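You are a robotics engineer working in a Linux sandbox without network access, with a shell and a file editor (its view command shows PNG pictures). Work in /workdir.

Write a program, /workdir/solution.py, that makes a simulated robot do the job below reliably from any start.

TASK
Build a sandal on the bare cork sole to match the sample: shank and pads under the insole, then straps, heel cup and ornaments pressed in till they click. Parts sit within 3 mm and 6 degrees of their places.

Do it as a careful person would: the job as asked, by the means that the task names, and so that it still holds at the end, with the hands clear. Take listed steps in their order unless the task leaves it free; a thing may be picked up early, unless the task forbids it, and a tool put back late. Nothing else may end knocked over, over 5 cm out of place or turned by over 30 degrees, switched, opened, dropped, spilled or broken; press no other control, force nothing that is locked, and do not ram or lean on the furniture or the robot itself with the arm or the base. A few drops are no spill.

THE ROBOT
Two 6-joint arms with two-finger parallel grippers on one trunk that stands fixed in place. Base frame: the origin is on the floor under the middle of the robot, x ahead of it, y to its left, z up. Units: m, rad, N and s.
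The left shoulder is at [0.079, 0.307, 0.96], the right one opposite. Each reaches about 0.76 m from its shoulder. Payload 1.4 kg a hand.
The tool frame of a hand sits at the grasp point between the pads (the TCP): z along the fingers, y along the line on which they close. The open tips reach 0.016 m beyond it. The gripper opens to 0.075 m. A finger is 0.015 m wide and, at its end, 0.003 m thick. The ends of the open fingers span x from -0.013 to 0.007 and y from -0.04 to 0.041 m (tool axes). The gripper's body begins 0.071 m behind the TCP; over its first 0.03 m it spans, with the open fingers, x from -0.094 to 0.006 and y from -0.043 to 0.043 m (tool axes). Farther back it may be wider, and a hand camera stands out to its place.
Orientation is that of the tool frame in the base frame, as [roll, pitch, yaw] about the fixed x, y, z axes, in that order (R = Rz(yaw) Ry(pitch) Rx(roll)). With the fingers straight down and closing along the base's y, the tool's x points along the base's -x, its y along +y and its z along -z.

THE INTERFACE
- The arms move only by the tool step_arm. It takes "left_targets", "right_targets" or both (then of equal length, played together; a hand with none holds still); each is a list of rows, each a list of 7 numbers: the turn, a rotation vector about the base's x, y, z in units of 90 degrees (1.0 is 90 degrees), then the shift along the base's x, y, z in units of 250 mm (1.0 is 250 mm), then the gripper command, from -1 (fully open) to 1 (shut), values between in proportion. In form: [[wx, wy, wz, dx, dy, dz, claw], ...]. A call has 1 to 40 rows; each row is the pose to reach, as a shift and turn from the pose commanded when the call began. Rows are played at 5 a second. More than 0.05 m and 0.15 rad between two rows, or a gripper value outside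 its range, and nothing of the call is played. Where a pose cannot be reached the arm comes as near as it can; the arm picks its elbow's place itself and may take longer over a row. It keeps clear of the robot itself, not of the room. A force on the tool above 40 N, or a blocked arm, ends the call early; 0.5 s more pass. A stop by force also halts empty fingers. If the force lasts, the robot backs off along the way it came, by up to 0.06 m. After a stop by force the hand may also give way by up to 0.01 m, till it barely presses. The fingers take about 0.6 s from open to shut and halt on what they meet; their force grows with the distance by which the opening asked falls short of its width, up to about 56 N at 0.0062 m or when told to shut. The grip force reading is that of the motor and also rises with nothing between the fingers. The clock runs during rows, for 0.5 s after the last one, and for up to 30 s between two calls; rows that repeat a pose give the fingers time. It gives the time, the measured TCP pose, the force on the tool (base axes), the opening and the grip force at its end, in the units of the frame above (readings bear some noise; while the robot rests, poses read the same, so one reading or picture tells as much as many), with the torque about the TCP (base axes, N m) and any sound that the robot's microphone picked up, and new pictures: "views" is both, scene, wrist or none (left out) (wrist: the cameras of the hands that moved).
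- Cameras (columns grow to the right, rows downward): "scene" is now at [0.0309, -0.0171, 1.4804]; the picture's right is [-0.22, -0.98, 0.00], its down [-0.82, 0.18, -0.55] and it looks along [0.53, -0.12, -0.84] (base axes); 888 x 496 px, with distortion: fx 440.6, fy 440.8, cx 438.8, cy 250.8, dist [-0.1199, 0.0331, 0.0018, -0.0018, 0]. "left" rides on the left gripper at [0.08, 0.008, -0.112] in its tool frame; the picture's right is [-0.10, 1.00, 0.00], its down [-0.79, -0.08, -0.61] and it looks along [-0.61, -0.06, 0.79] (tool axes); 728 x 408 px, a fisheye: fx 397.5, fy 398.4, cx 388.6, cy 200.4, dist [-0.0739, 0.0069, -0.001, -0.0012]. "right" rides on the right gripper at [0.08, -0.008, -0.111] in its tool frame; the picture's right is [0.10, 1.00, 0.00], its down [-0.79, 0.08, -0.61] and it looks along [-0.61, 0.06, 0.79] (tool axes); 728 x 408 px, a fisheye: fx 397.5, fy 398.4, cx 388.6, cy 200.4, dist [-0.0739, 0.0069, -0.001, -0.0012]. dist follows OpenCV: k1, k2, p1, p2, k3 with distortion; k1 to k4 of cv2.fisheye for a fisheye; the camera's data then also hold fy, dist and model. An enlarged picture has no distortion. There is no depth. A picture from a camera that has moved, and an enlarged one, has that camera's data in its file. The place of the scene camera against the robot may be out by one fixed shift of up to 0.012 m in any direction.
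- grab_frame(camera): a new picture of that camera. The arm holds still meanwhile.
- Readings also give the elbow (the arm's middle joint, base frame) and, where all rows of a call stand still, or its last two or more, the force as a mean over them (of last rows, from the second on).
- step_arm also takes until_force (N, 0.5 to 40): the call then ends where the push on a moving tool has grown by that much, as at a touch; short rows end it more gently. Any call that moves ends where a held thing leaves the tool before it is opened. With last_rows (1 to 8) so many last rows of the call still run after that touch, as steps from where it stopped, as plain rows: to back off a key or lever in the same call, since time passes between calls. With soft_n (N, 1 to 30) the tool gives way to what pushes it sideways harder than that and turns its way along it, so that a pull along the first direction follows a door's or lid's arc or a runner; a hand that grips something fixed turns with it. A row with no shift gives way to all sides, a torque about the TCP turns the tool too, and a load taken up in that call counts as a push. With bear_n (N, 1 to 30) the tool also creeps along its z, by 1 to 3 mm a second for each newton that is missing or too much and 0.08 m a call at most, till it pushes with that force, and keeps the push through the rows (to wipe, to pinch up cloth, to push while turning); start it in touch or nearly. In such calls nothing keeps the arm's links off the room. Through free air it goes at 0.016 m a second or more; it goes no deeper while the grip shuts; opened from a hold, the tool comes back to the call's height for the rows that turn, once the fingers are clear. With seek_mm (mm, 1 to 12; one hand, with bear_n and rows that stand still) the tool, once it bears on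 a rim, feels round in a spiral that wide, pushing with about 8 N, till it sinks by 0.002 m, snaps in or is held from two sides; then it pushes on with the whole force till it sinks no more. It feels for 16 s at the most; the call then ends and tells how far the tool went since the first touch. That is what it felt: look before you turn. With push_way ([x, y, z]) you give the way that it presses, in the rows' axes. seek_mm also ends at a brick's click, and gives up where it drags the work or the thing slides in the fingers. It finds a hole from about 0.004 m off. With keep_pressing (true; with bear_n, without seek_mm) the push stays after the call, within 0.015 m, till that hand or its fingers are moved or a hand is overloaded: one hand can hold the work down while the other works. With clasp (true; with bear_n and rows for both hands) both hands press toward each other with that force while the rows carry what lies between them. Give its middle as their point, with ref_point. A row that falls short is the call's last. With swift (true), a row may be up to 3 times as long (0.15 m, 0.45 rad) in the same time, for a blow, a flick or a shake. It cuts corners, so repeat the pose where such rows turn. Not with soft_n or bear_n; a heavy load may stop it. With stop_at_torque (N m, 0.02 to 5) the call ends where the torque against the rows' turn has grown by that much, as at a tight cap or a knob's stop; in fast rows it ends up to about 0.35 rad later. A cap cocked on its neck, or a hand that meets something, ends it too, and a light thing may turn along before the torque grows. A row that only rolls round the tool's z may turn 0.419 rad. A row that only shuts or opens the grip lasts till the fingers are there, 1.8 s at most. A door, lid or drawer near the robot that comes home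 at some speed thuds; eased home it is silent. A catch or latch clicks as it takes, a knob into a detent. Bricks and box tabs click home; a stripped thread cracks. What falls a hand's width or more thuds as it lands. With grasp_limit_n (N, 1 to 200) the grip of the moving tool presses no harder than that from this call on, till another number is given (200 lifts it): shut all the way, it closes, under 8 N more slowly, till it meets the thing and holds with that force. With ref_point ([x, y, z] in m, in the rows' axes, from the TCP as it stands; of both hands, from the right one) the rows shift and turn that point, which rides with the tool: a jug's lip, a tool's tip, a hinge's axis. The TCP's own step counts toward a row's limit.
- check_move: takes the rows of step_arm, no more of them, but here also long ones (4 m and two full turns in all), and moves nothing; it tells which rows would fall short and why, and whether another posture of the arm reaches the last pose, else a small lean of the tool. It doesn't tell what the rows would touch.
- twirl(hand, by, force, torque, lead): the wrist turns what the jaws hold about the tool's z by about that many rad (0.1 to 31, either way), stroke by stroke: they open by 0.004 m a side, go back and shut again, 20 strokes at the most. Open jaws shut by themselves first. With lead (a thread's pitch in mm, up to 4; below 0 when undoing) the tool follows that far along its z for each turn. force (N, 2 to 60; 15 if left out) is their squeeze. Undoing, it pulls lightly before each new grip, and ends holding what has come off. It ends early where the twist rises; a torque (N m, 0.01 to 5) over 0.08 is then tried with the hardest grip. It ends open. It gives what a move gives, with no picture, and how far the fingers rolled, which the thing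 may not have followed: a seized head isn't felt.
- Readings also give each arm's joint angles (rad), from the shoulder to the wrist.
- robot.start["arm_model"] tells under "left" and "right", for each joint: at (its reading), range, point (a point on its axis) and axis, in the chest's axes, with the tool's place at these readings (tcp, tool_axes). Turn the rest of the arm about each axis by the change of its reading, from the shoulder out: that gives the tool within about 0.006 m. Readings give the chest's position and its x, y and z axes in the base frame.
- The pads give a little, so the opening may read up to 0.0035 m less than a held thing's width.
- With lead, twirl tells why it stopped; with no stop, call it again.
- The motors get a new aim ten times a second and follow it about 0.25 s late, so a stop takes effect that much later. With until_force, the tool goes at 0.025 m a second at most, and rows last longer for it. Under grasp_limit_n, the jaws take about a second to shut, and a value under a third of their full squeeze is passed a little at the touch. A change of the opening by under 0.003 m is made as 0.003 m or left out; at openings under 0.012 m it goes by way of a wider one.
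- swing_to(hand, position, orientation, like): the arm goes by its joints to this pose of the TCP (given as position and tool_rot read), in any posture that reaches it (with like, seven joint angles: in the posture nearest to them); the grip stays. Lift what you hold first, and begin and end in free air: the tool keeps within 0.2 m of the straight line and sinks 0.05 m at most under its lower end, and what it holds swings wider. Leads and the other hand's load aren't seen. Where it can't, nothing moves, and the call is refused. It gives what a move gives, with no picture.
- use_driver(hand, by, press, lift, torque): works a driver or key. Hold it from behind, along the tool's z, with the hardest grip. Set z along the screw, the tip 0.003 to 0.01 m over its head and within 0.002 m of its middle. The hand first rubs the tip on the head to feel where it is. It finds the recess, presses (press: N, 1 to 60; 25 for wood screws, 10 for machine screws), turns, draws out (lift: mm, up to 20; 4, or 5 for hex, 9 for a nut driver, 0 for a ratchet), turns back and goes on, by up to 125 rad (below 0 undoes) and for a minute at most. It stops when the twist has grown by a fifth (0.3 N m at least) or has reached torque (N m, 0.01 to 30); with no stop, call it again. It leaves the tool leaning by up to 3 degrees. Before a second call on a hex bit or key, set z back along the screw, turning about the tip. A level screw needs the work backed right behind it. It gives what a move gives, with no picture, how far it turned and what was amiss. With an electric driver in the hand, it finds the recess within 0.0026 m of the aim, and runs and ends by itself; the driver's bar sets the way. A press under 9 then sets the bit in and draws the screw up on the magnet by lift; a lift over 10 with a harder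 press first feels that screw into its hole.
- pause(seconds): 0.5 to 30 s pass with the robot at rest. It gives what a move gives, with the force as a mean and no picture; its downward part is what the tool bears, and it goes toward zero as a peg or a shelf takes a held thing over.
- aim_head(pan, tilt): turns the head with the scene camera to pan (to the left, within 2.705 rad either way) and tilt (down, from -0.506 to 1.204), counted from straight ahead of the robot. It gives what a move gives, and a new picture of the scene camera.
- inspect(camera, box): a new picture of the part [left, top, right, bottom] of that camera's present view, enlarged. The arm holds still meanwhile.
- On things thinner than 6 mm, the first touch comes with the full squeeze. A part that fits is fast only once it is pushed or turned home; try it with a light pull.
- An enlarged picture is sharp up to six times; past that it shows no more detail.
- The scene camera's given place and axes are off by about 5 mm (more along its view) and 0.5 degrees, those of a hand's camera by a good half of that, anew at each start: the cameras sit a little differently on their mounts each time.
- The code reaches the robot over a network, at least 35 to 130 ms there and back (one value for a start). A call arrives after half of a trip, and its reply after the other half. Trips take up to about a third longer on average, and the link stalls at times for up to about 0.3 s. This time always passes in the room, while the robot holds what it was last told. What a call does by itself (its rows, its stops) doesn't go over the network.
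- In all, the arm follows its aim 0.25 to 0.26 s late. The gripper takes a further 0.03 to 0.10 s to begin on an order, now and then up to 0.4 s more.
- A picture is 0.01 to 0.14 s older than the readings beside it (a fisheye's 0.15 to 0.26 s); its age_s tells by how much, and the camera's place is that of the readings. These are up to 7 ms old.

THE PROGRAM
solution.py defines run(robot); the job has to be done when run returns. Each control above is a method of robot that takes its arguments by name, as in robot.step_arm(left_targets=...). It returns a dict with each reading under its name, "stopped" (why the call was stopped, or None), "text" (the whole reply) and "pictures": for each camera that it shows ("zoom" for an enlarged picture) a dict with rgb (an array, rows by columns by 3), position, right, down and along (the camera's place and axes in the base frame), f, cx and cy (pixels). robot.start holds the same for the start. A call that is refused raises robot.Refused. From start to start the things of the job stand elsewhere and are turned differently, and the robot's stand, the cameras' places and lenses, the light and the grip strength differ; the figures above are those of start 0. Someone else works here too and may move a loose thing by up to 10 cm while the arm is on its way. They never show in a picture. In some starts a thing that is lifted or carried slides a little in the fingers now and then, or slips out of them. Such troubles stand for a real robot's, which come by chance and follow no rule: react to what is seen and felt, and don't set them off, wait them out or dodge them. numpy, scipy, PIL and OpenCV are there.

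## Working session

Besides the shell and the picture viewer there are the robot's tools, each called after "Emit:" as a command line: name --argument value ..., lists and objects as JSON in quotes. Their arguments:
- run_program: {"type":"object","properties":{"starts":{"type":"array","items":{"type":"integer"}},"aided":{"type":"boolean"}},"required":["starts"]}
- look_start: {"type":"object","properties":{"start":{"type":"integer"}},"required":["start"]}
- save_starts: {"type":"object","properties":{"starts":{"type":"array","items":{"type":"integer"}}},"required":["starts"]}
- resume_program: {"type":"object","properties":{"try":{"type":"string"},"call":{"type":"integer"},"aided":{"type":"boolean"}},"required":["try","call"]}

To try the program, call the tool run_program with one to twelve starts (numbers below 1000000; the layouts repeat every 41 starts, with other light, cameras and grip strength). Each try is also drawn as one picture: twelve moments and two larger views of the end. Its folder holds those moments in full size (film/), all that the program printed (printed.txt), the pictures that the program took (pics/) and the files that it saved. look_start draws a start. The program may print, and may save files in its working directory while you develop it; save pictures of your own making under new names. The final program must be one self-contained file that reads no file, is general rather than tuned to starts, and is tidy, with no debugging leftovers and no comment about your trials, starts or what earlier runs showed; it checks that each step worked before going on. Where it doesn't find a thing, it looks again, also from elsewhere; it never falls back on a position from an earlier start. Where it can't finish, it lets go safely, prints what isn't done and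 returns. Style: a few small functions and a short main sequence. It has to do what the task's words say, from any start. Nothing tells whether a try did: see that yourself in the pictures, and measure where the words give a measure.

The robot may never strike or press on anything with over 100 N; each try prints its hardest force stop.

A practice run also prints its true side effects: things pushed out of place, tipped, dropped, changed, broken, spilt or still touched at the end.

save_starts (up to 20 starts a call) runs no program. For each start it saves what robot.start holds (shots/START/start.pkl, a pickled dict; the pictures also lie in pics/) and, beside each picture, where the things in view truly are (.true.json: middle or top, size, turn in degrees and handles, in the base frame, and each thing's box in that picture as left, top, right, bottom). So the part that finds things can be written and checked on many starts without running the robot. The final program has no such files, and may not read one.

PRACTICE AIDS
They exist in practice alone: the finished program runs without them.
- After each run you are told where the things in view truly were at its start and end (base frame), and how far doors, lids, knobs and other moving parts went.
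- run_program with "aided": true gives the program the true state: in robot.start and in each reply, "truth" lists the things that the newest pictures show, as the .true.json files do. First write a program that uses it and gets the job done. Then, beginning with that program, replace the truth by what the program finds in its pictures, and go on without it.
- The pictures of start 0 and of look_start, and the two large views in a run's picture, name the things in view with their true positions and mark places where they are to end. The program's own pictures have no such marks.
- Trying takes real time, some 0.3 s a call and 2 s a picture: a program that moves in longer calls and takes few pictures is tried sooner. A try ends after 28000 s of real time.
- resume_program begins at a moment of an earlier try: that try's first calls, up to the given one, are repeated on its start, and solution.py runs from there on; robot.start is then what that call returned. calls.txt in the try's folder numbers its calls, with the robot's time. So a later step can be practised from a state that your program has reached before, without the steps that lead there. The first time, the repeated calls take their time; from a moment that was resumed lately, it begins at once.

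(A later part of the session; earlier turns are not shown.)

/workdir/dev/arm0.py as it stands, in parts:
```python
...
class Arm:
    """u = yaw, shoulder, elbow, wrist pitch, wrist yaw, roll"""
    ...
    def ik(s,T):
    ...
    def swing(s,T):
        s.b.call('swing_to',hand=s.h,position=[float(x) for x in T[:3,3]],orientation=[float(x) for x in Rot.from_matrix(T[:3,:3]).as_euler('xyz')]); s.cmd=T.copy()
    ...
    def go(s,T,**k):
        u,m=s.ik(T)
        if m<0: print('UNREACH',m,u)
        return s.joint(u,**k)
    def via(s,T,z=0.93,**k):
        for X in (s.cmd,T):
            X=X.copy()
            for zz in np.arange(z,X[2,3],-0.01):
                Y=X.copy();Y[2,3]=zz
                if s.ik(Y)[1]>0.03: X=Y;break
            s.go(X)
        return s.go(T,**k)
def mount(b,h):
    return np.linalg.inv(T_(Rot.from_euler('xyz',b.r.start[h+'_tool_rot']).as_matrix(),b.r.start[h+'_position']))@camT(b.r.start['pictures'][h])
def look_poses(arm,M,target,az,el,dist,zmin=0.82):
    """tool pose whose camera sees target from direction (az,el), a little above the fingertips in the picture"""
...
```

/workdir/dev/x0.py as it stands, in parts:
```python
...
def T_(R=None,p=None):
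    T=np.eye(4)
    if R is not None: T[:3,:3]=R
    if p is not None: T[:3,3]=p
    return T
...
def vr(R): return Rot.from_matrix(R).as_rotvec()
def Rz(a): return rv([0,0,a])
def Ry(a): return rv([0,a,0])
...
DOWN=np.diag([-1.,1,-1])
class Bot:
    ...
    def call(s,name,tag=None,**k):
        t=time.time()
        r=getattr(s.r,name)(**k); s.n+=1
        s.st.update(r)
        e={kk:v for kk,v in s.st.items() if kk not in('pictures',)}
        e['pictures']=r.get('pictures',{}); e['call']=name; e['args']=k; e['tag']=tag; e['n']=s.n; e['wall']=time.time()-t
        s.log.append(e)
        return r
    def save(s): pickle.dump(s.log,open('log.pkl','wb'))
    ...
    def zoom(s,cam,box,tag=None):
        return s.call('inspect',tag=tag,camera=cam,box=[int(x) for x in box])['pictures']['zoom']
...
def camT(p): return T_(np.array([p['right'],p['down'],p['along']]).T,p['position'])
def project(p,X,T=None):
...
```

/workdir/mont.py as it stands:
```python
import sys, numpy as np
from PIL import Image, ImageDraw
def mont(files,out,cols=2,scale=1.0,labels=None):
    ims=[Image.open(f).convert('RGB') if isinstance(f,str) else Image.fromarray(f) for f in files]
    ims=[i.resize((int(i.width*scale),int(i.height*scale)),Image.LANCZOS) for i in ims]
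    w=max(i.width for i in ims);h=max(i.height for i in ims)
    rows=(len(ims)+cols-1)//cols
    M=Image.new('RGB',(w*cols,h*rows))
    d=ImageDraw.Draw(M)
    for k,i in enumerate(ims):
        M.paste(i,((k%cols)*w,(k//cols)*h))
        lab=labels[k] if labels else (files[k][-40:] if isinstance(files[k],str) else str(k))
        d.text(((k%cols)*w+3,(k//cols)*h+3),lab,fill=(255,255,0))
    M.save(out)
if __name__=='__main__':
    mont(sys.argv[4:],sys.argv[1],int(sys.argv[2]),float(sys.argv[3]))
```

View /workdir/v/m.png

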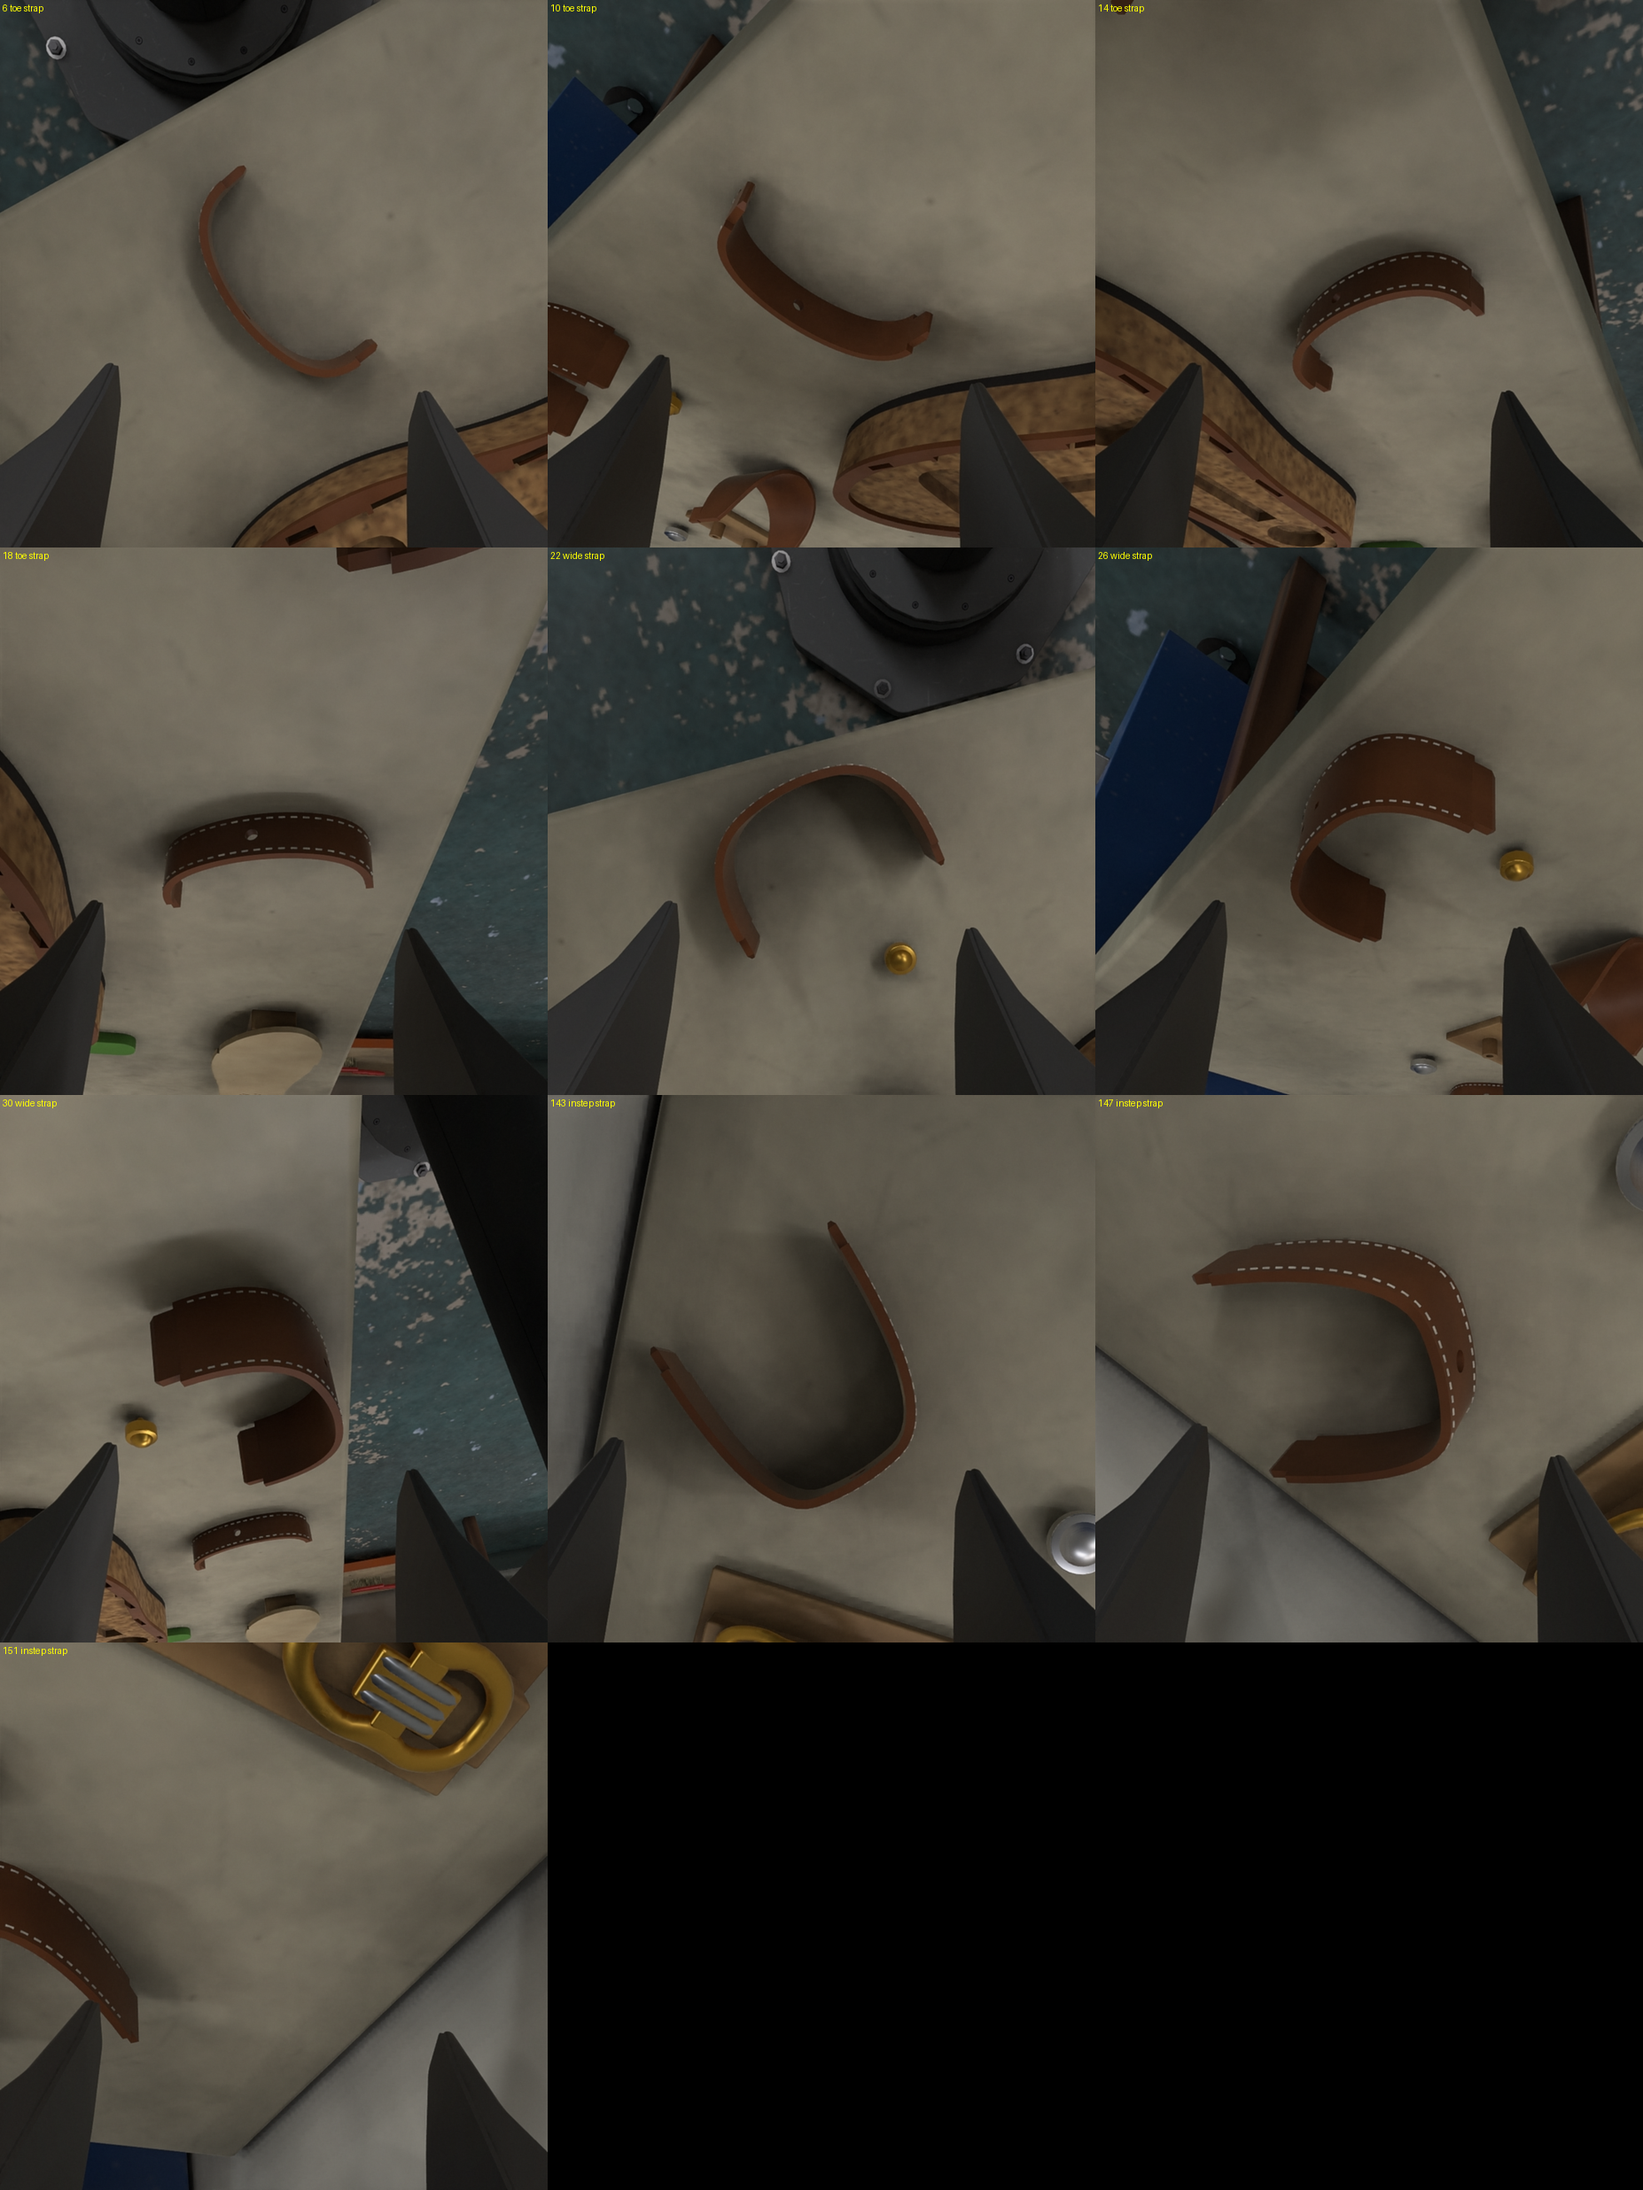

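```bash
cd /workdir; cat > dev/show.py <<'E'
import sys; sys.path.insert(0,'dev'); sys.path.insert(0,'.')
from arm0 import *
from mont import mont
L=pickle.load(open(sys.argv[1]+'/log.pkl','rb'))
ims=[];lab=[];c=int(sys.argv[4])
for e in L:
    if e['n'] in map(int,sys.argv[5:]):
        im=e['pictures']['zoom']['rgb']; im=im[c:728-c,c:728-c]; im=(255*(im/255.)**0.75).astype(np.uint8)
        ims.append(im); lab.append(f"{e['n']} {e['tag'][1]}")
mont(ims,'v/m.png',int(sys.argv[2]),float(sys.argv[3]),lab)
E
python3 - <<'E'
import pickle
L=pickle.load(open('runs/008_start1/log.pkl','rb'))
print([(e['n'],e['tag'][1],round(e['pictures']['zoom']['f'])) for e in L if e['tag'] and e['tag'][0]=='zoom'])
E
```

```text
[(6, 'toe strap', 789), (10, 'toe strap', 794), (14, 'toe strap', 790), (18, 'toe strap', 795), (22, 'wide strap', 759), (26, 'wide strap', 759), (30, 'wide strap', 762), (34, 'small dome stud', 2282), (38, 'small dome stud', 2279), (42, 'small dome stud', 2285), (46, 'small dome stud', 2285), (50, 'small dome stud', 2285), (55, 'heel cup', 952), (59, 'heel cup', 943), (63, 'heel cup', 942), (67, 'heel cup', 946), (72, 'heel cup', 945), (77, 'heel cup', 949), (81, 'heel cup', 939), (85, 'heel cup', 945), (89, 'heel cup', 946), (93, 'large dome stud', 1968), (97, 'large dome stud', 1949), (101, 'large dome stud', 1949), (105, 'large dome stud', 1949), (110, 'sandal buckle', 1121), (114, 'sandal buckle', 1118), (118, 'sandal buckle', 1119), (122, 'sandal buckle', 1121), (127, 'sandal buckle', 1121), (131, 'sandal buckle', 1095), (135, 'sandal buckle', 1095), (139, 'sandal buckle', 1098), (143, 'instep strap', 902), (147, 'instep strap', 904), (151, 'instep strap', 894), (158, 'forefoot pad', 1166), (162, 'forefoot pad', 1173), (166, 'forefoot pad', 1168), (170, 'forefoot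 pad', 1172), (174, 'shoe shank', 737), (178, 'shoe shank', 725), (182, 'shoe shank', 733), (186, 'shoe shank', 731), (191, 'heel pad', 1517), (196, 'leather insole', 435), (200, 'leather insole', 434), (204, 'leather insole', 434), (209, 'leather insole', 433)]
```

```bash
cd /workdir; python3 dev/show.py runs/008_start1 4 0.9 130 55 59 63 67 72 85 34 46 93 105 110 122 127 135 158 191
```

```text
(no output)
```

View /workdir/v/m.png

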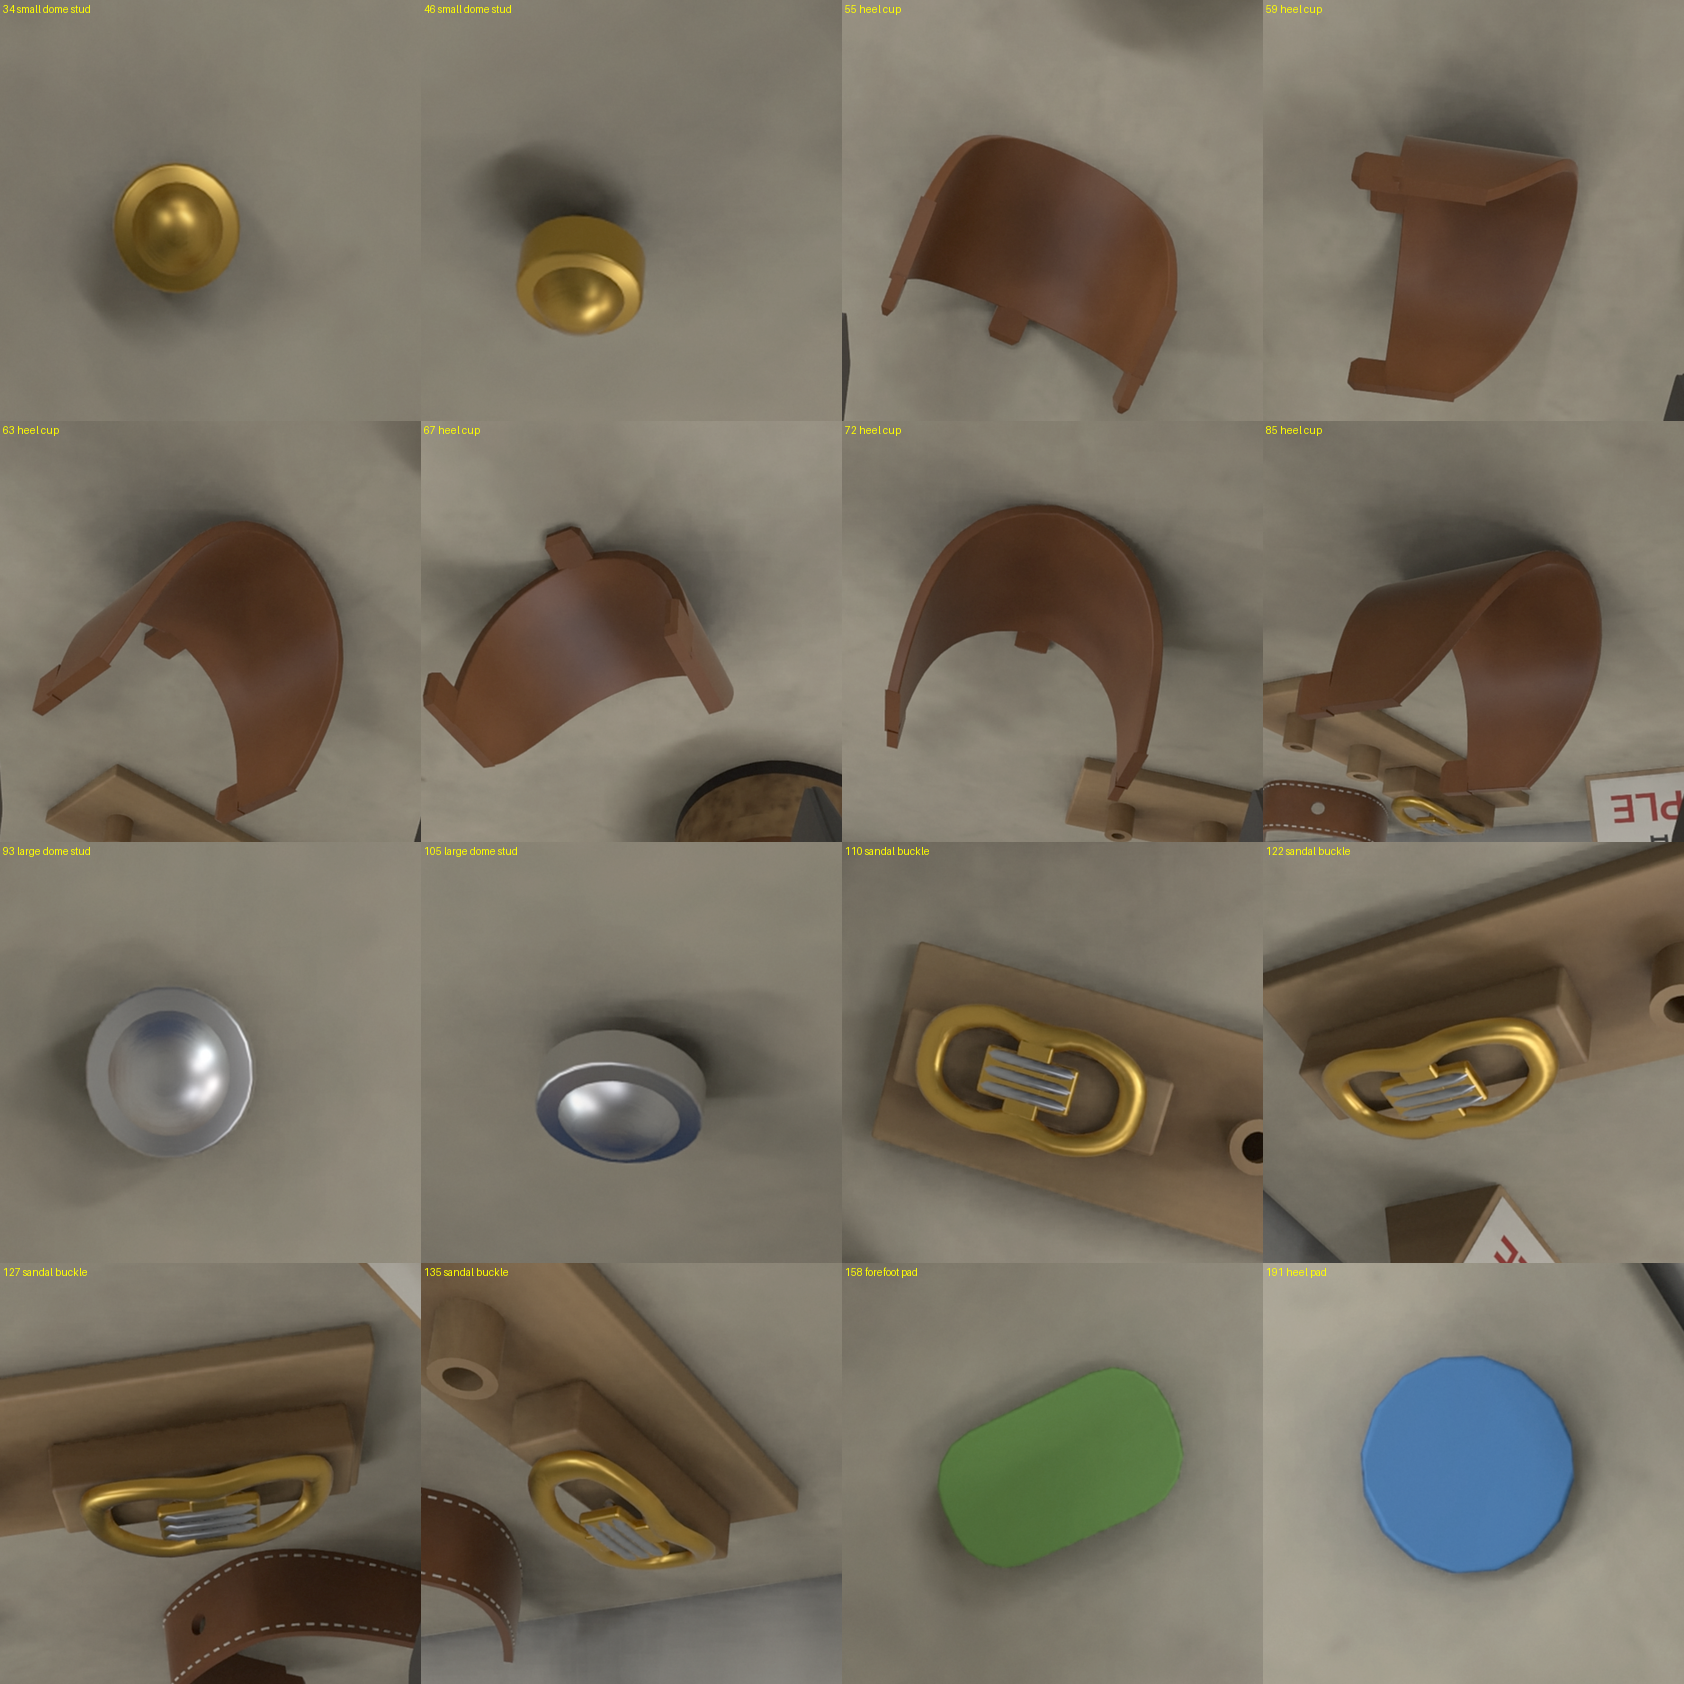

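```bash
cd /workdir; python3 - <<'E'
import sys; sys.path.insert(0,'dev')
from arm0 import *
from mont import mont
L=pickle.load(open('runs/008_start1/log.pkl','rb'))
Ms=[]
for e in L:
    if e['tag'] and e['tag'][0]=='look' and e['tag'][2]=='right':
        X=T_(Rot.from_euler('xyz',e['right_tool_rot']).as_matrix(),e['right_position']); M=np.linalg.inv(X)@camT(e['pictures']['right'])
        Ms.append(np.r_[M[:3,3]*1e3,np.degrees(vr(M[:3,:3]))])
print(np.mean(Ms,0),np.std(Ms,0))
for h in ['left','right']:
  Ms=[];ims=[];ff=set()
  for s in range(30):
    d=pickle.load(open(f'shots/{s}/start.pkl','rb'));p=d['pictures'][h]
    X=T_(Rot.from_euler('xyz',d[h+'_tool_rot']).as_matrix(),d[h+'_position']); M=np.linalg.inv(X)@camT(p)
    Ms.append(np.r_[M[:3,3]*1e3,np.degrees(vr(M[:3,:3]))]); ims.append(p['rgb'][120:260,240:540]); ff.add((p['f'],p['cx'],p['cy'],p['rgb'].shape,d['pictures']['scene']['f'],d['pictures']['scene']['rgb'].shape))
  print(h,np.mean(Ms,0),np.std(Ms,0),ff)
mont(ims[:20],'v/m.png',5,1)
E
```

```text
[  80.1316   -8.6288 -112.1628  -30.5503  -27.6595   81.0818] [1.0199 0.7697 0.5183 0.0738 0.0533 0.0544]
left [  80.0031    7.7466 -111.8267  -28.4405  -31.3684   91.7647] [0.4402 0.469  0.1327 0.0731 0.0724 0.0584] {(397.5, 388.6, 200.4, (408, 728, 3), 406.1, (496, 888, 3)), (397.5, 388.6, 200.4, (408, 728, 3), 374.8, (496, 888, 3)), (397.5, 388.6, 200.4, (408, 728, 3), 396.6, (496, 888, 3)), (397.5, 388.6, 200.4, (408, 728, 3), 440.6, (496, 888, 3)), (397.5, 388.6, 200.4, (408, 728, 3), 412.3, (496, 888, 3)), (397.5, 388.6, 200.4, (408, 728, 3), 447.5, (496, 888, 3)), (397.5, 388.6, 200.4, (408, 728, 3), 346.1, (496, 888, 3)), (397.5, 388.6, 200.4, (408, 728, 3), 473.7, (496, 888, 3)), (397.5, 388.6, 200.4, (408, 728, 3), 378.6, (496, 888, 3)), (397.5, 388.6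, 200.4, (408, 728, 3), 407.1, (496, 888, 3)), (397.5, 388.6, 200.4, (408, 728, 3), 423.0, (496, 888, 3)), (397.5, 388.6, 200.4, (408, 728, 3), 378.3, (496, 888, 3)), (397.5, 388.6, 200.4, (408, 728, 3), 407.3, (496, 888, 3)), (397.5, 388.6, 200.4, (408, 728, 3), 363.0, (496, 888, 3)), (397.5, 388.6, 200.4, (408, 728, 3), 347.6, (496, 888, 3)), (397.5, 388.6, 200.4, (408, 728, 3), 378.4, (496, 888, 3)), (397.5, 388.6, 200.4, (408, 728, 3), 375.8, (496, 888, 3)), (397.5, 388.6, 200.4, (408, 728, 3), 362.9, (496, 888, 3)), (397.5, 388.6, 200.4, (408, 728, 3), 359.7, (496, 888, 3)), (397.5, 388.6, 200.4, (408, 728, 3), 374.0, (496, 888, 3)), (397.5, 388.6, 200.4, (408, 728, 3), 345.2, (496, 888, 3)), (397.5, 388.6, 200.4, (408, 728, 3), 455.0, (496, 888, 3)), (397.5, 388.6, 200.4, (408, 728, 3), 426.1, (496, 888, 3)), (397.5, 388.6, 200.4, (408, 728, 3), 384.3, (496, 888, 3)), (397.5, 388.6, 200.4, (408, 728, 3), 406.3, (496, 888, 3)), (397.5, 388.6, 200.4, (408, 728, 3), 345.0, (496, 888, 3)), (397.5, 388.6, 200.4, (408, 728, 3), 456.7, (496, 888, 3)), (397.5, 388.6, 200.4, (408, 728, 3), 425.7, (496, 888, 3)), (397.5, 388.6, 200.4, (408, 728, 3), 436.9, (496, 888, 3)), (397.5, 388.6, 200.4, (408, 728, 3), 392.6, (496, 888, 3))}
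right [  80.2826   -7.6474 -112.0566  -30.5557  -27.7236   81.1094] [0.884  0.9151 0.2703 0.0671 0.0695 0.0542] {(397.5, 388.6, 200.4, (408, 728, 3), 406.1, (496, 888, 3)), (397.5, 388.6, 200.4, (408, 728, 3), 374.8, (496, 888, 3)), (397.5, 388.6, 200.4, (408, 728, 3), 396.6, (496, 888, 3)), (397.5, 388.6, 200.4, (408, 728, 3), 440.6, (496, 888, 3)), (397.5, 388.6, 200.4, (408, 728, 3), 412.3, (496, 888, 3)), (397.5, 388.6, 200.4, (408, 728, 3), 447.5, (496, 888, 3)), (397.5, 388.6, 200.4, (408, 728, 3), 346.1, (496, 888, 3)), (397.5, 388.6, 200.4, (408, 728, 3), 473.7, (496, 888, 3)), (397.5, 388.6, 200.4, (408, 728, 3), 378.6, (496, 888, 3)), (397.5, 388.6, 200.4, (408, 728, 3), 407.1, (496, 888, 3)), (397.5, 388.6, 200.4, (408, 728, 3), 423.0, (496, 888, 3)), (397.5, 388.6, 200.4, (408, 728, 3), 378.3, (496, 888, 3)), (397.5, 388.6, 200.4, (408, 728, 3), 407.3, (496, 888, 3)), (397.5, 388.6, 200.4, (408, 728, 3), 363.0, (496, 888, 3)), (397.5, 388.6, 200.4, (408, 728, 3), 347.6, (496, 888, 3)), (397.5, 388.6, 200.4, (408, 728, 3), 378.4, (496, 888, 3)), (397.5, 388.6, 200.4, (408, 728, 3), 375.8, (496, 888, 3)), (397.5, 388.6, 200.4, (408, 728, 3), 362.9, (496, 888, 3)), (397.5, 388.6, 200.4, (408, 728, 3), 359.7, (496, 888, 3)), (397.5, 388.6, 200.4, (408, 728, 3), 374.0, (496, 888, 3)), (397.5, 388.6, 200.4, (408, 728, 3), 345.2, (496, 888, 3)), (397.5, 388.6, 200.4, (408, 728, 3), 455.0, (496, 888, 3)), (397.5, 388.6, 200.4, (408, 728, 3), 426.1, (496, 888, 3)), (397.5, 388.6, 200.4, (408, 728, 3), 384.3, (496, 888, 3)), (397.5, 388.6, 200.4, (408, 728, 3), 406.3, (496, 888, 3)), (397.5, 388.6, 200.4, (408, 728, 3), 345.0, (496, 888, 3)), (397.5, 388.6, 200.4, (408, 728, 3), 456.7, (496, 888, 3)), (397.5, 388.6, 200.4, (408, 728, 3), 425.7, (496, 888, 3)), (397.5,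 388.6, 200.4, (408, 728, 3), 436.9, (496, 888, 3)), (397.5, 388.6, 200.4, (408, 728, 3), 392.6, (496, 888, 3))}
```

View /workdir/v/m.png

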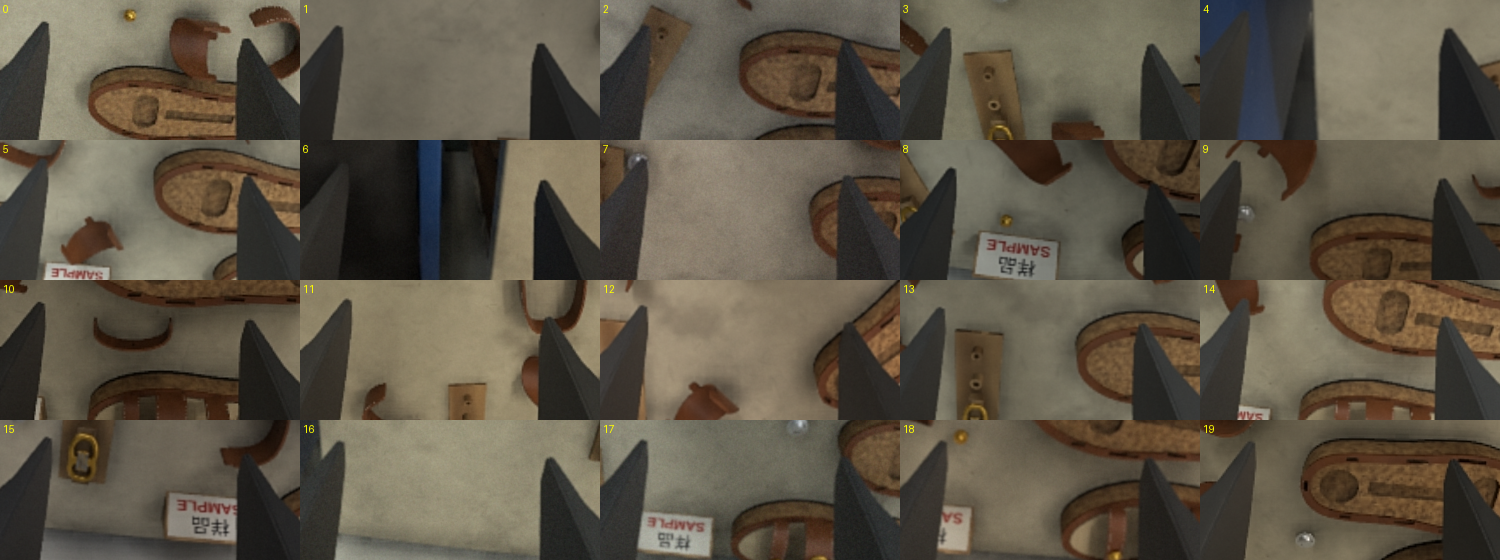

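```bash
cd /workdir; cat > solution.py <<'E'
import sys; sys.path.insert(0,'/workdir/dev')
from arm0 import *
def run(robot):
    b=Bot(robot)
    try:
        A={h:Arm(b,h) for h in('left','right')}; M={h:mount(b,h) for h in A}
        for h in A: A[h].swing(T_(DOWN,[0.26,0.44*-A[h].sg,0.97]))
        Tr={t['name']:t for t in robot.start['truth']}
        Tr['finished sandal']={'centre':[0.614,0.021,0.795]}
        def shoot(h,n,az,el,dist,zmin=0.8,off=(0,0,0),w=150):
            c=np.array(Tr[n]['centre'])+off
            T=look_poses(A[h],M[h],c,az,el,dist,zmin)
            if T is None: return False
            r=A[h].via(T,views='wrist',hold=1,tag=('look',n,h),z=0.9)
            p=r['pictures'][h]; cx,cy=project(p,c)[0]
            b.zoom(h,[max(0,cx-w),max(0,cy-w),cx+w,cy+w],tag=('zoom',n,h)); return True
        for h in A:
            for az,el in [(3.14,1.5),(3.14,1.1),(3.14,0.7),(2.2,1.0),(4.1,1.0),(1.57,1.2),(4.7,1.2),(1.57,0.7),(4.7,0.7),(2.5,0.6),(3.8,0.6)]:
                shoot(h,'cork sole',az,el,0.27,0.855,(0,0,0.017),w=170)
            for dy in (-0.07,0,0.07):
                for az,el in [(3.14,1.4),(3.14,0.9)]:
                    shoot(h,'cork sole',az,el,0.21,0.83,(0,dy,0.017),w=105)
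            for az,el in [(3.14,0.9),(3.14,0.6),(2.3,0.7),(4.,0.7)]:
                shoot(h,'finished sandal',az,el,0.27,0.87,(0,0,0.02),w=150)
            A[h].via(T_(DOWN,[0.26,0.44*-A[h].sg,0.97]))
        # gripper seen by the head camera and the other hand
        for h,o in (('right','left'),):
            for g in (-1,1):
                for yaw,roll in [(0.9,0),(0.9,1.57),(0.9,-1.57)]:
                    A[h].grip=g
                    T=T_(Rz(yaw)@Ry(-1.3)@Rz(0)@DOWN@Rz(roll),[0.40,0.02,1.02])
                    print(A[h].ik(T)); r=A[h].go(T,hold=4,views='scene',tag=('grip',h))
                    c=(T@[-0.02,0,-0.06,1])[:3]
                    cx,cy=project(r['pictures']['scene'],c)[0]
                    b.zoom('scene',[cx-130,cy-90,cx+130,cy+90],tag=('zoom','gripper','scene'))
                    Tr['g']={'centre':(T@[-0.0,0,-0.02,1])[:3]}
                    shoot(o,'g',2.5,0.1,0.27,0.87,w=110)
                    A[o].go(T_(DOWN,[0.26,0.44*-A[o].sg,0.97]))
    finally: b.save()
E
```

```text
(no output)
```

Emit:
run_program --starts '[1]' --aided true

```text
start 1: the program ran to its end; ended at 197 s after 161 calls; force stops 0; side effects: none; picture: runs/009_start1/film.png
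truly, at the start (base frame, m): cork sole middle [0.469, -0.041, 0.757], turned -180.0 degrees; shoe shank middle [0.551, 0.269, 0.755], turned 153.0 degrees; heel pad middle [0.648, 0.252, 0.744], turned 70.0 degrees; forefoot pad middle [0.463, 0.159, 0.744], turned -9.0 degrees; leather insole middle [0.344, 0.203, 0.756], turned 174.0 degrees; heel cup middle [0.467, -0.251, 0.763], turned 175.0 degrees; toe strap middle [0.341, -0.083, 0.749], turned 13.0 degrees; wide strap middle [0.309, -0.253, 0.757], turned -78.0 degrees; instep strap middle [0.621, -0.466, 0.753], turned -133.0 degrees; small dome stud middle [0.367, -0.228, 0.747], turned -10.0 degrees; sandal buckle middle [0.601, -0.367, 0.762], turned 178.0 degrees; large dome stud middle [0.514, -0.439, 0.747], turned -109.0 degrees; insole rest middle [0.344, 0.204, 0.747], turned -96.0 degrees; vacuum flask middle [0.4, -0.82, 1.086], turned 0.0 degrees; ornament stand middle [0.564, -0.366, 0.749], turned -92.0 degrees; shank block middle [0.551, 0.269, 0.746], turned -117.0 degrees
truly, at the end (base frame, m): cork sole middle [0.469, -0.041, 0.757], turned -180.0 degrees; shoe shank middle [0.551, 0.269, 0.755], turned 153.0 degrees; heel pad middle [0.648, 0.252, 0.744], turned 70.0 degrees; forefoot pad middle [0.463, 0.159, 0.744], turned -9.0 degrees; leather insole middle [0.344, 0.203, 0.756], turned 174.0 degrees; heel cup middle [0.467, -0.251, 0.763], turned 175.0 degrees; toe strap middle [0.341, -0.083, 0.749], turned 13.0 degrees; wide strap middle [0.309, -0.253, 0.757], turned -78.0 degrees; instep strap middle [0.621, -0.466, 0.753], turned -133.0 degrees; small dome stud middle [0.367, -0.228, 0.747], turned -10.0 degrees; sandal buckle middle [0.601, -0.367, 0.762], turned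 178.0 degrees; large dome stud middle [0.514, -0.439, 0.747], turned -109.0 degrees; finished sandal middle [0.614, 0.021, 0.795], turned 174.0 degrees; insole rest middle [0.344, 0.204, 0.747], turned -96.0 degrees; shank block middle [0.551, 0.269, 0.746], turned -117.0 degrees; sample sign middle [0.64, -0.255, 0.765], turned -90.0 degrees
(array([ 0.6882, -0.0128,  2.218 , -0.3577,  0.204 , -0.0575]), np.float64(0.836045948127087))
(array([ 0.5463,  0.0737,  2.3151, -0.5302,  0.3402,  1.4716]), np.float64(0.5874397277164225))
(array([ 0.8226,  0.005 ,  2.3925, -0.5552,  0.0746, -1.5908]), np.float64(0.46824709384812957))
(array([ 0.6882, -0.0128,  2.218 , -0.3577,  0.204 , -0.0575]), np.float64(0.836045948127087))
(array([ 0.5463,  0.0737,  2.3151, -0.5302,  0.3402,  1.4716]), np.float64(0.5874397277164225))
(array([ 0.8226,  0.005 ,  2.3925, -0.5552,  0.0746, -1.5908]), np.float64(0.46824709384812957))
```

```bash
cd /workdir; python3 - <<'E'
import pickle,sys
sys.path.insert(0,'.')
from mont import mont
import numpy as np
L=pickle.load(open('runs/009_start1/log.pkl','rb'))
print([(e['n'],e['tag'][1][:4],e['tag'][2][0]) for e in L if e['tag'] and e['tag'][0]=='zoom'])
E=[e for e in L if e['tag'] and e['tag'][0]=='zoom' and e['tag'][1] in('g','gripper')]
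mont([(255*(e['pictures']['zoom']['rgb']/255.)**0.55).astype(np.uint8) for e in E],'v/m.png',3,0.65,[str(e['n']) for e in E])
E
```

```text
[(6, 'cork', 'l'), (11, 'cork', 'l'), (15, 'cork', 'l'), (19, 'cork', 'l'), (23, 'cork', 'l'), (27, 'cork', 'l'), (31, 'cork', 'l'), (35, 'cork', 'l'), (39, 'cork', 'l'), (43, 'cork', 'l'), (47, 'cork', 'l'), (51, 'fini', 'l'), (55, 'fini', 'l'), (59, 'fini', 'l'), (66, 'cork', 'r'), (70, 'cork', 'r'), (74, 'cork', 'r'), (78, 'cork', 'r'), (82, 'cork', 'r'), (86, 'cork', 'r'), (90, 'cork', 'r'), (94, 'cork', 'r'), (98, 'cork', 'r'), (102, 'cork', 'r'), (106, 'cork', 'r'), (110, 'cork', 'r'), (114, 'cork', 'r'), (118, 'cork', 'r'), (122, 'cork', 'r'), (126, 'cork', 'r'), (130, 'fini', 'r'), (134, 'fini', 'r'), (138, 'fini', 'r'), (143, 'grip', 's'), (146, 'grip', 's'), (150, 'grip', 's'), (153, 'grip', 's'), (156, 'grip', 's'), (160, 'grip', 's')]
```

View /workdir/v/m.png

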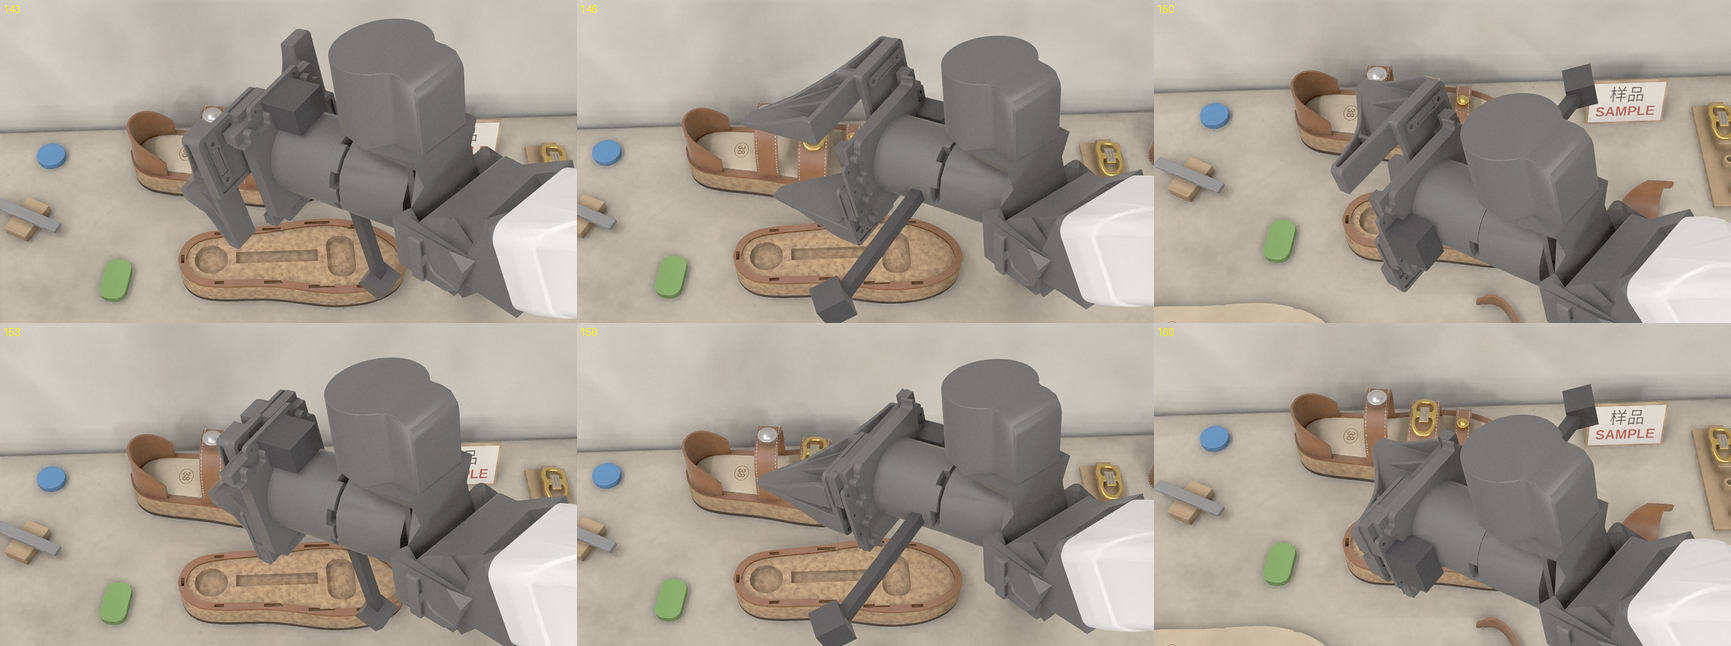

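```bash
cd /workdir; cat > solution.py <<'E'
import sys; sys.path.insert(0,'/workdir/dev')
from arm0 import *
def run(robot):
    b=Bot(robot)
    try:
        A={h:Arm(b,h) for h in('left','right')}; M={h:mount(b,h) for h in A}
        for h in A: A[h].swing(T_(DOWN,[0.26,0.44*-A[h].sg,0.97]))
        r=b.call('aim_head',pan=0,tilt=0.75); print(r['text'][-200:])
        C=np.array(r['pictures']['scene']['position']); h='right'
        c=np.array([0.42,0.06,1.15]); los=(c-C)/np.linalg.norm(c-C)
        z=np.array([0.25,1,0.2]); z-=los*(z@los); z/=np.linalg.norm(z)
        for g in (-1,0,1):
            for roll in np.arange(4)*np.pi/2+0.0 if g!=0 else np.arange(4)*np.pi/2+0.7:
                A[h].grip=g
                T=T_(np.array([-los,np.cross(z,-los),z]).T@Rz(roll),c)
                if A[h].ik(T)[1]<0: print('no',roll,A[h].ik(T)); continue
                r=A[h].go(T,hold=4,views='both',tag=('grip',h))
                cx,cy=project(r['pictures']['scene'],(T@[-0.0,0,-0.08,1])[:3])[0]
                b.zoom('scene',[cx-150,cy-110,cx+150,cy+110],tag=('zoom','gripper','scene'))
                cx,cy=project(r['pictures']['scene'],(T@[-0.01,0,-0.02,1])[:3])[0]
                b.zoom('scene',[cx-75,cy-45,cx+75,cy+45],tag=('zoom','finger','scene'))
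                b.zoom(h,[240,90,540,390],tag=('zoom','own',h))
    finally: b.save()
E
python3 - <<'E'
import sys,json; sys.path.insert(0,'dev')
from arm0 import *
p=json.load(open('runs/004_start1/pics/001_zoom.json')); im=cv2.imread('runs/004_start1/pics/001_zoom.png')
s=7.
Y,X=np.meshgrid(np.arange(-135,135,1/s),np.arange(-55,55,1/s))
P=np.stack([0.469-X/1e3,-0.041-Y/1e3,0.774+0*X],-1).reshape(-1,3)
uv=project(p,P).reshape(X.shape+(2,)).astype(np.float32)
o=cv2.remap(im,uv[...,0],uv[...,1],cv2.INTER_CUBIC)
o=(255*(o/255.)**0.7).astype(np.uint8)
for k in range(-130,131,10):
    cv2.line(o,(int((k+135)*s),0),(int((k+135)*s),8),(255,255,0)); cv2.putText(o,str(k),(int((k+135)*s)-10,20),0,0.35,(255,255,0))
    for j in range(-50,51,10): cv2.circle(o,(int((k+135)*s),int((j+55)*s)),1,(255,255,0),-1)
for j in range(-50,51,10): cv2.putText(o,str(j),(2,int((j+55)*s)+4),0,0.35,(255,255,0))
cv2.imwrite('v/m.png',o)
E
```

```text
(no output)
```

Emit:
run_program --starts '[1]'

```text
start 1: the program ran to its end; ended at 49 s after 42 calls; force stops 0; side effects: none; picture: runs/010_start1/film.png
truly, at the start (base frame, m): cork sole middle [0.469, -0.041, 0.757], turned -180.0 degrees; shoe shank middle [0.551, 0.269, 0.755], turned 153.0 degrees; heel pad middle [0.648, 0.252, 0.744], turned 70.0 degrees; forefoot pad middle [0.463, 0.159, 0.744], turned -9.0 degrees; leather insole middle [0.344, 0.203, 0.756], turned 174.0 degrees; heel cup middle [0.467, -0.251, 0.763], turned 175.0 degrees; toe strap middle [0.341, -0.083, 0.749], turned 13.0 degrees; wide strap middle [0.309, -0.253, 0.757], turned -78.0 degrees; instep strap middle [0.621, -0.466, 0.753], turned -133.0 degrees; small dome stud middle [0.367, -0.228, 0.747], turned -10.0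 degrees; sandal buckle middle [0.601, -0.367, 0.762], turned 178.0 degrees; large dome stud middle [0.514, -0.439, 0.747], turned -109.0 degrees; insole rest middle [0.344, 0.204, 0.747], turned -96.0 degrees; vacuum flask middle [0.4, -0.82, 1.086], turned 0.0 degrees; ornament stand middle [0.564, -0.366, 0.749], turned -92.0 degrees; shank block middle [0.551, 0.269, 0.746], turned -117.0 degrees
truly, at the end (base frame, m): cork sole middle [0.469, -0.041, 0.757], turned -180.0 degrees; shoe shank middle [0.551, 0.269, 0.755], turned 153.0 degrees; heel pad middle [0.648, 0.252, 0.744], turned 70.0 degrees; forefoot pad middle [0.463, 0.159, 0.744], turned -9.0 degrees; leather insole middle [0.344, 0.203, 0.756], turned 174.0 degrees; heel cup middle [0.467, -0.251, 0.763], turned 175.0 degrees; toe strap middle [0.341, -0.083, 0.749], turned 13.0 degrees; wide strap middle [0.309, -0.253, 0.757], turned -78.0 degrees; instep strap middle [0.621, -0.466, 0.753], turned -133.0 degrees; small dome stud middle [0.367, -0.228, 0.747], turned -10.0 degrees; sandal buckle middle [0.601, -0.367, 0.762], turned 178.0 degrees; large dome stud middle [0.514, -0.439, 0.747], turned -109.0 degrees; shank block middle [0.551, 0.269, 0.746], turned -117.0 degrees; finished sandal middle [0.614, 0.021, 0.795], turned 174.0 degrees
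1.822, 1.272, 1.578, -0.525]
right_elbow: [0.0879, -0.316, 1.224]
chest position: [-0.0001, -0.0002, 0.9599]
chest axes: [[1.0, 0.0, 0.0], [0.0, 1.0, 0.0], [0.0, 0.0, 1.0]]
head pan, tilt: [0.0, 0.75]
no 0.0 (array([ 0.5116,  0.5412,  1.9061, -1.3543,  0.8653,  2.7426]), np.float64(-0.6836213188519165))
no 0.7 (array([ 0.5598,  0.5057,  2.0174, -1.4057,  0.8222, -2.8731]), np.float64(-0.8141368835852578))
no 0.0 (array([ 0.5116,  0.5412,  1.9061, -1.3543,  0.8653,  2.7426]), np.float64(-0.6836213188519165))
```

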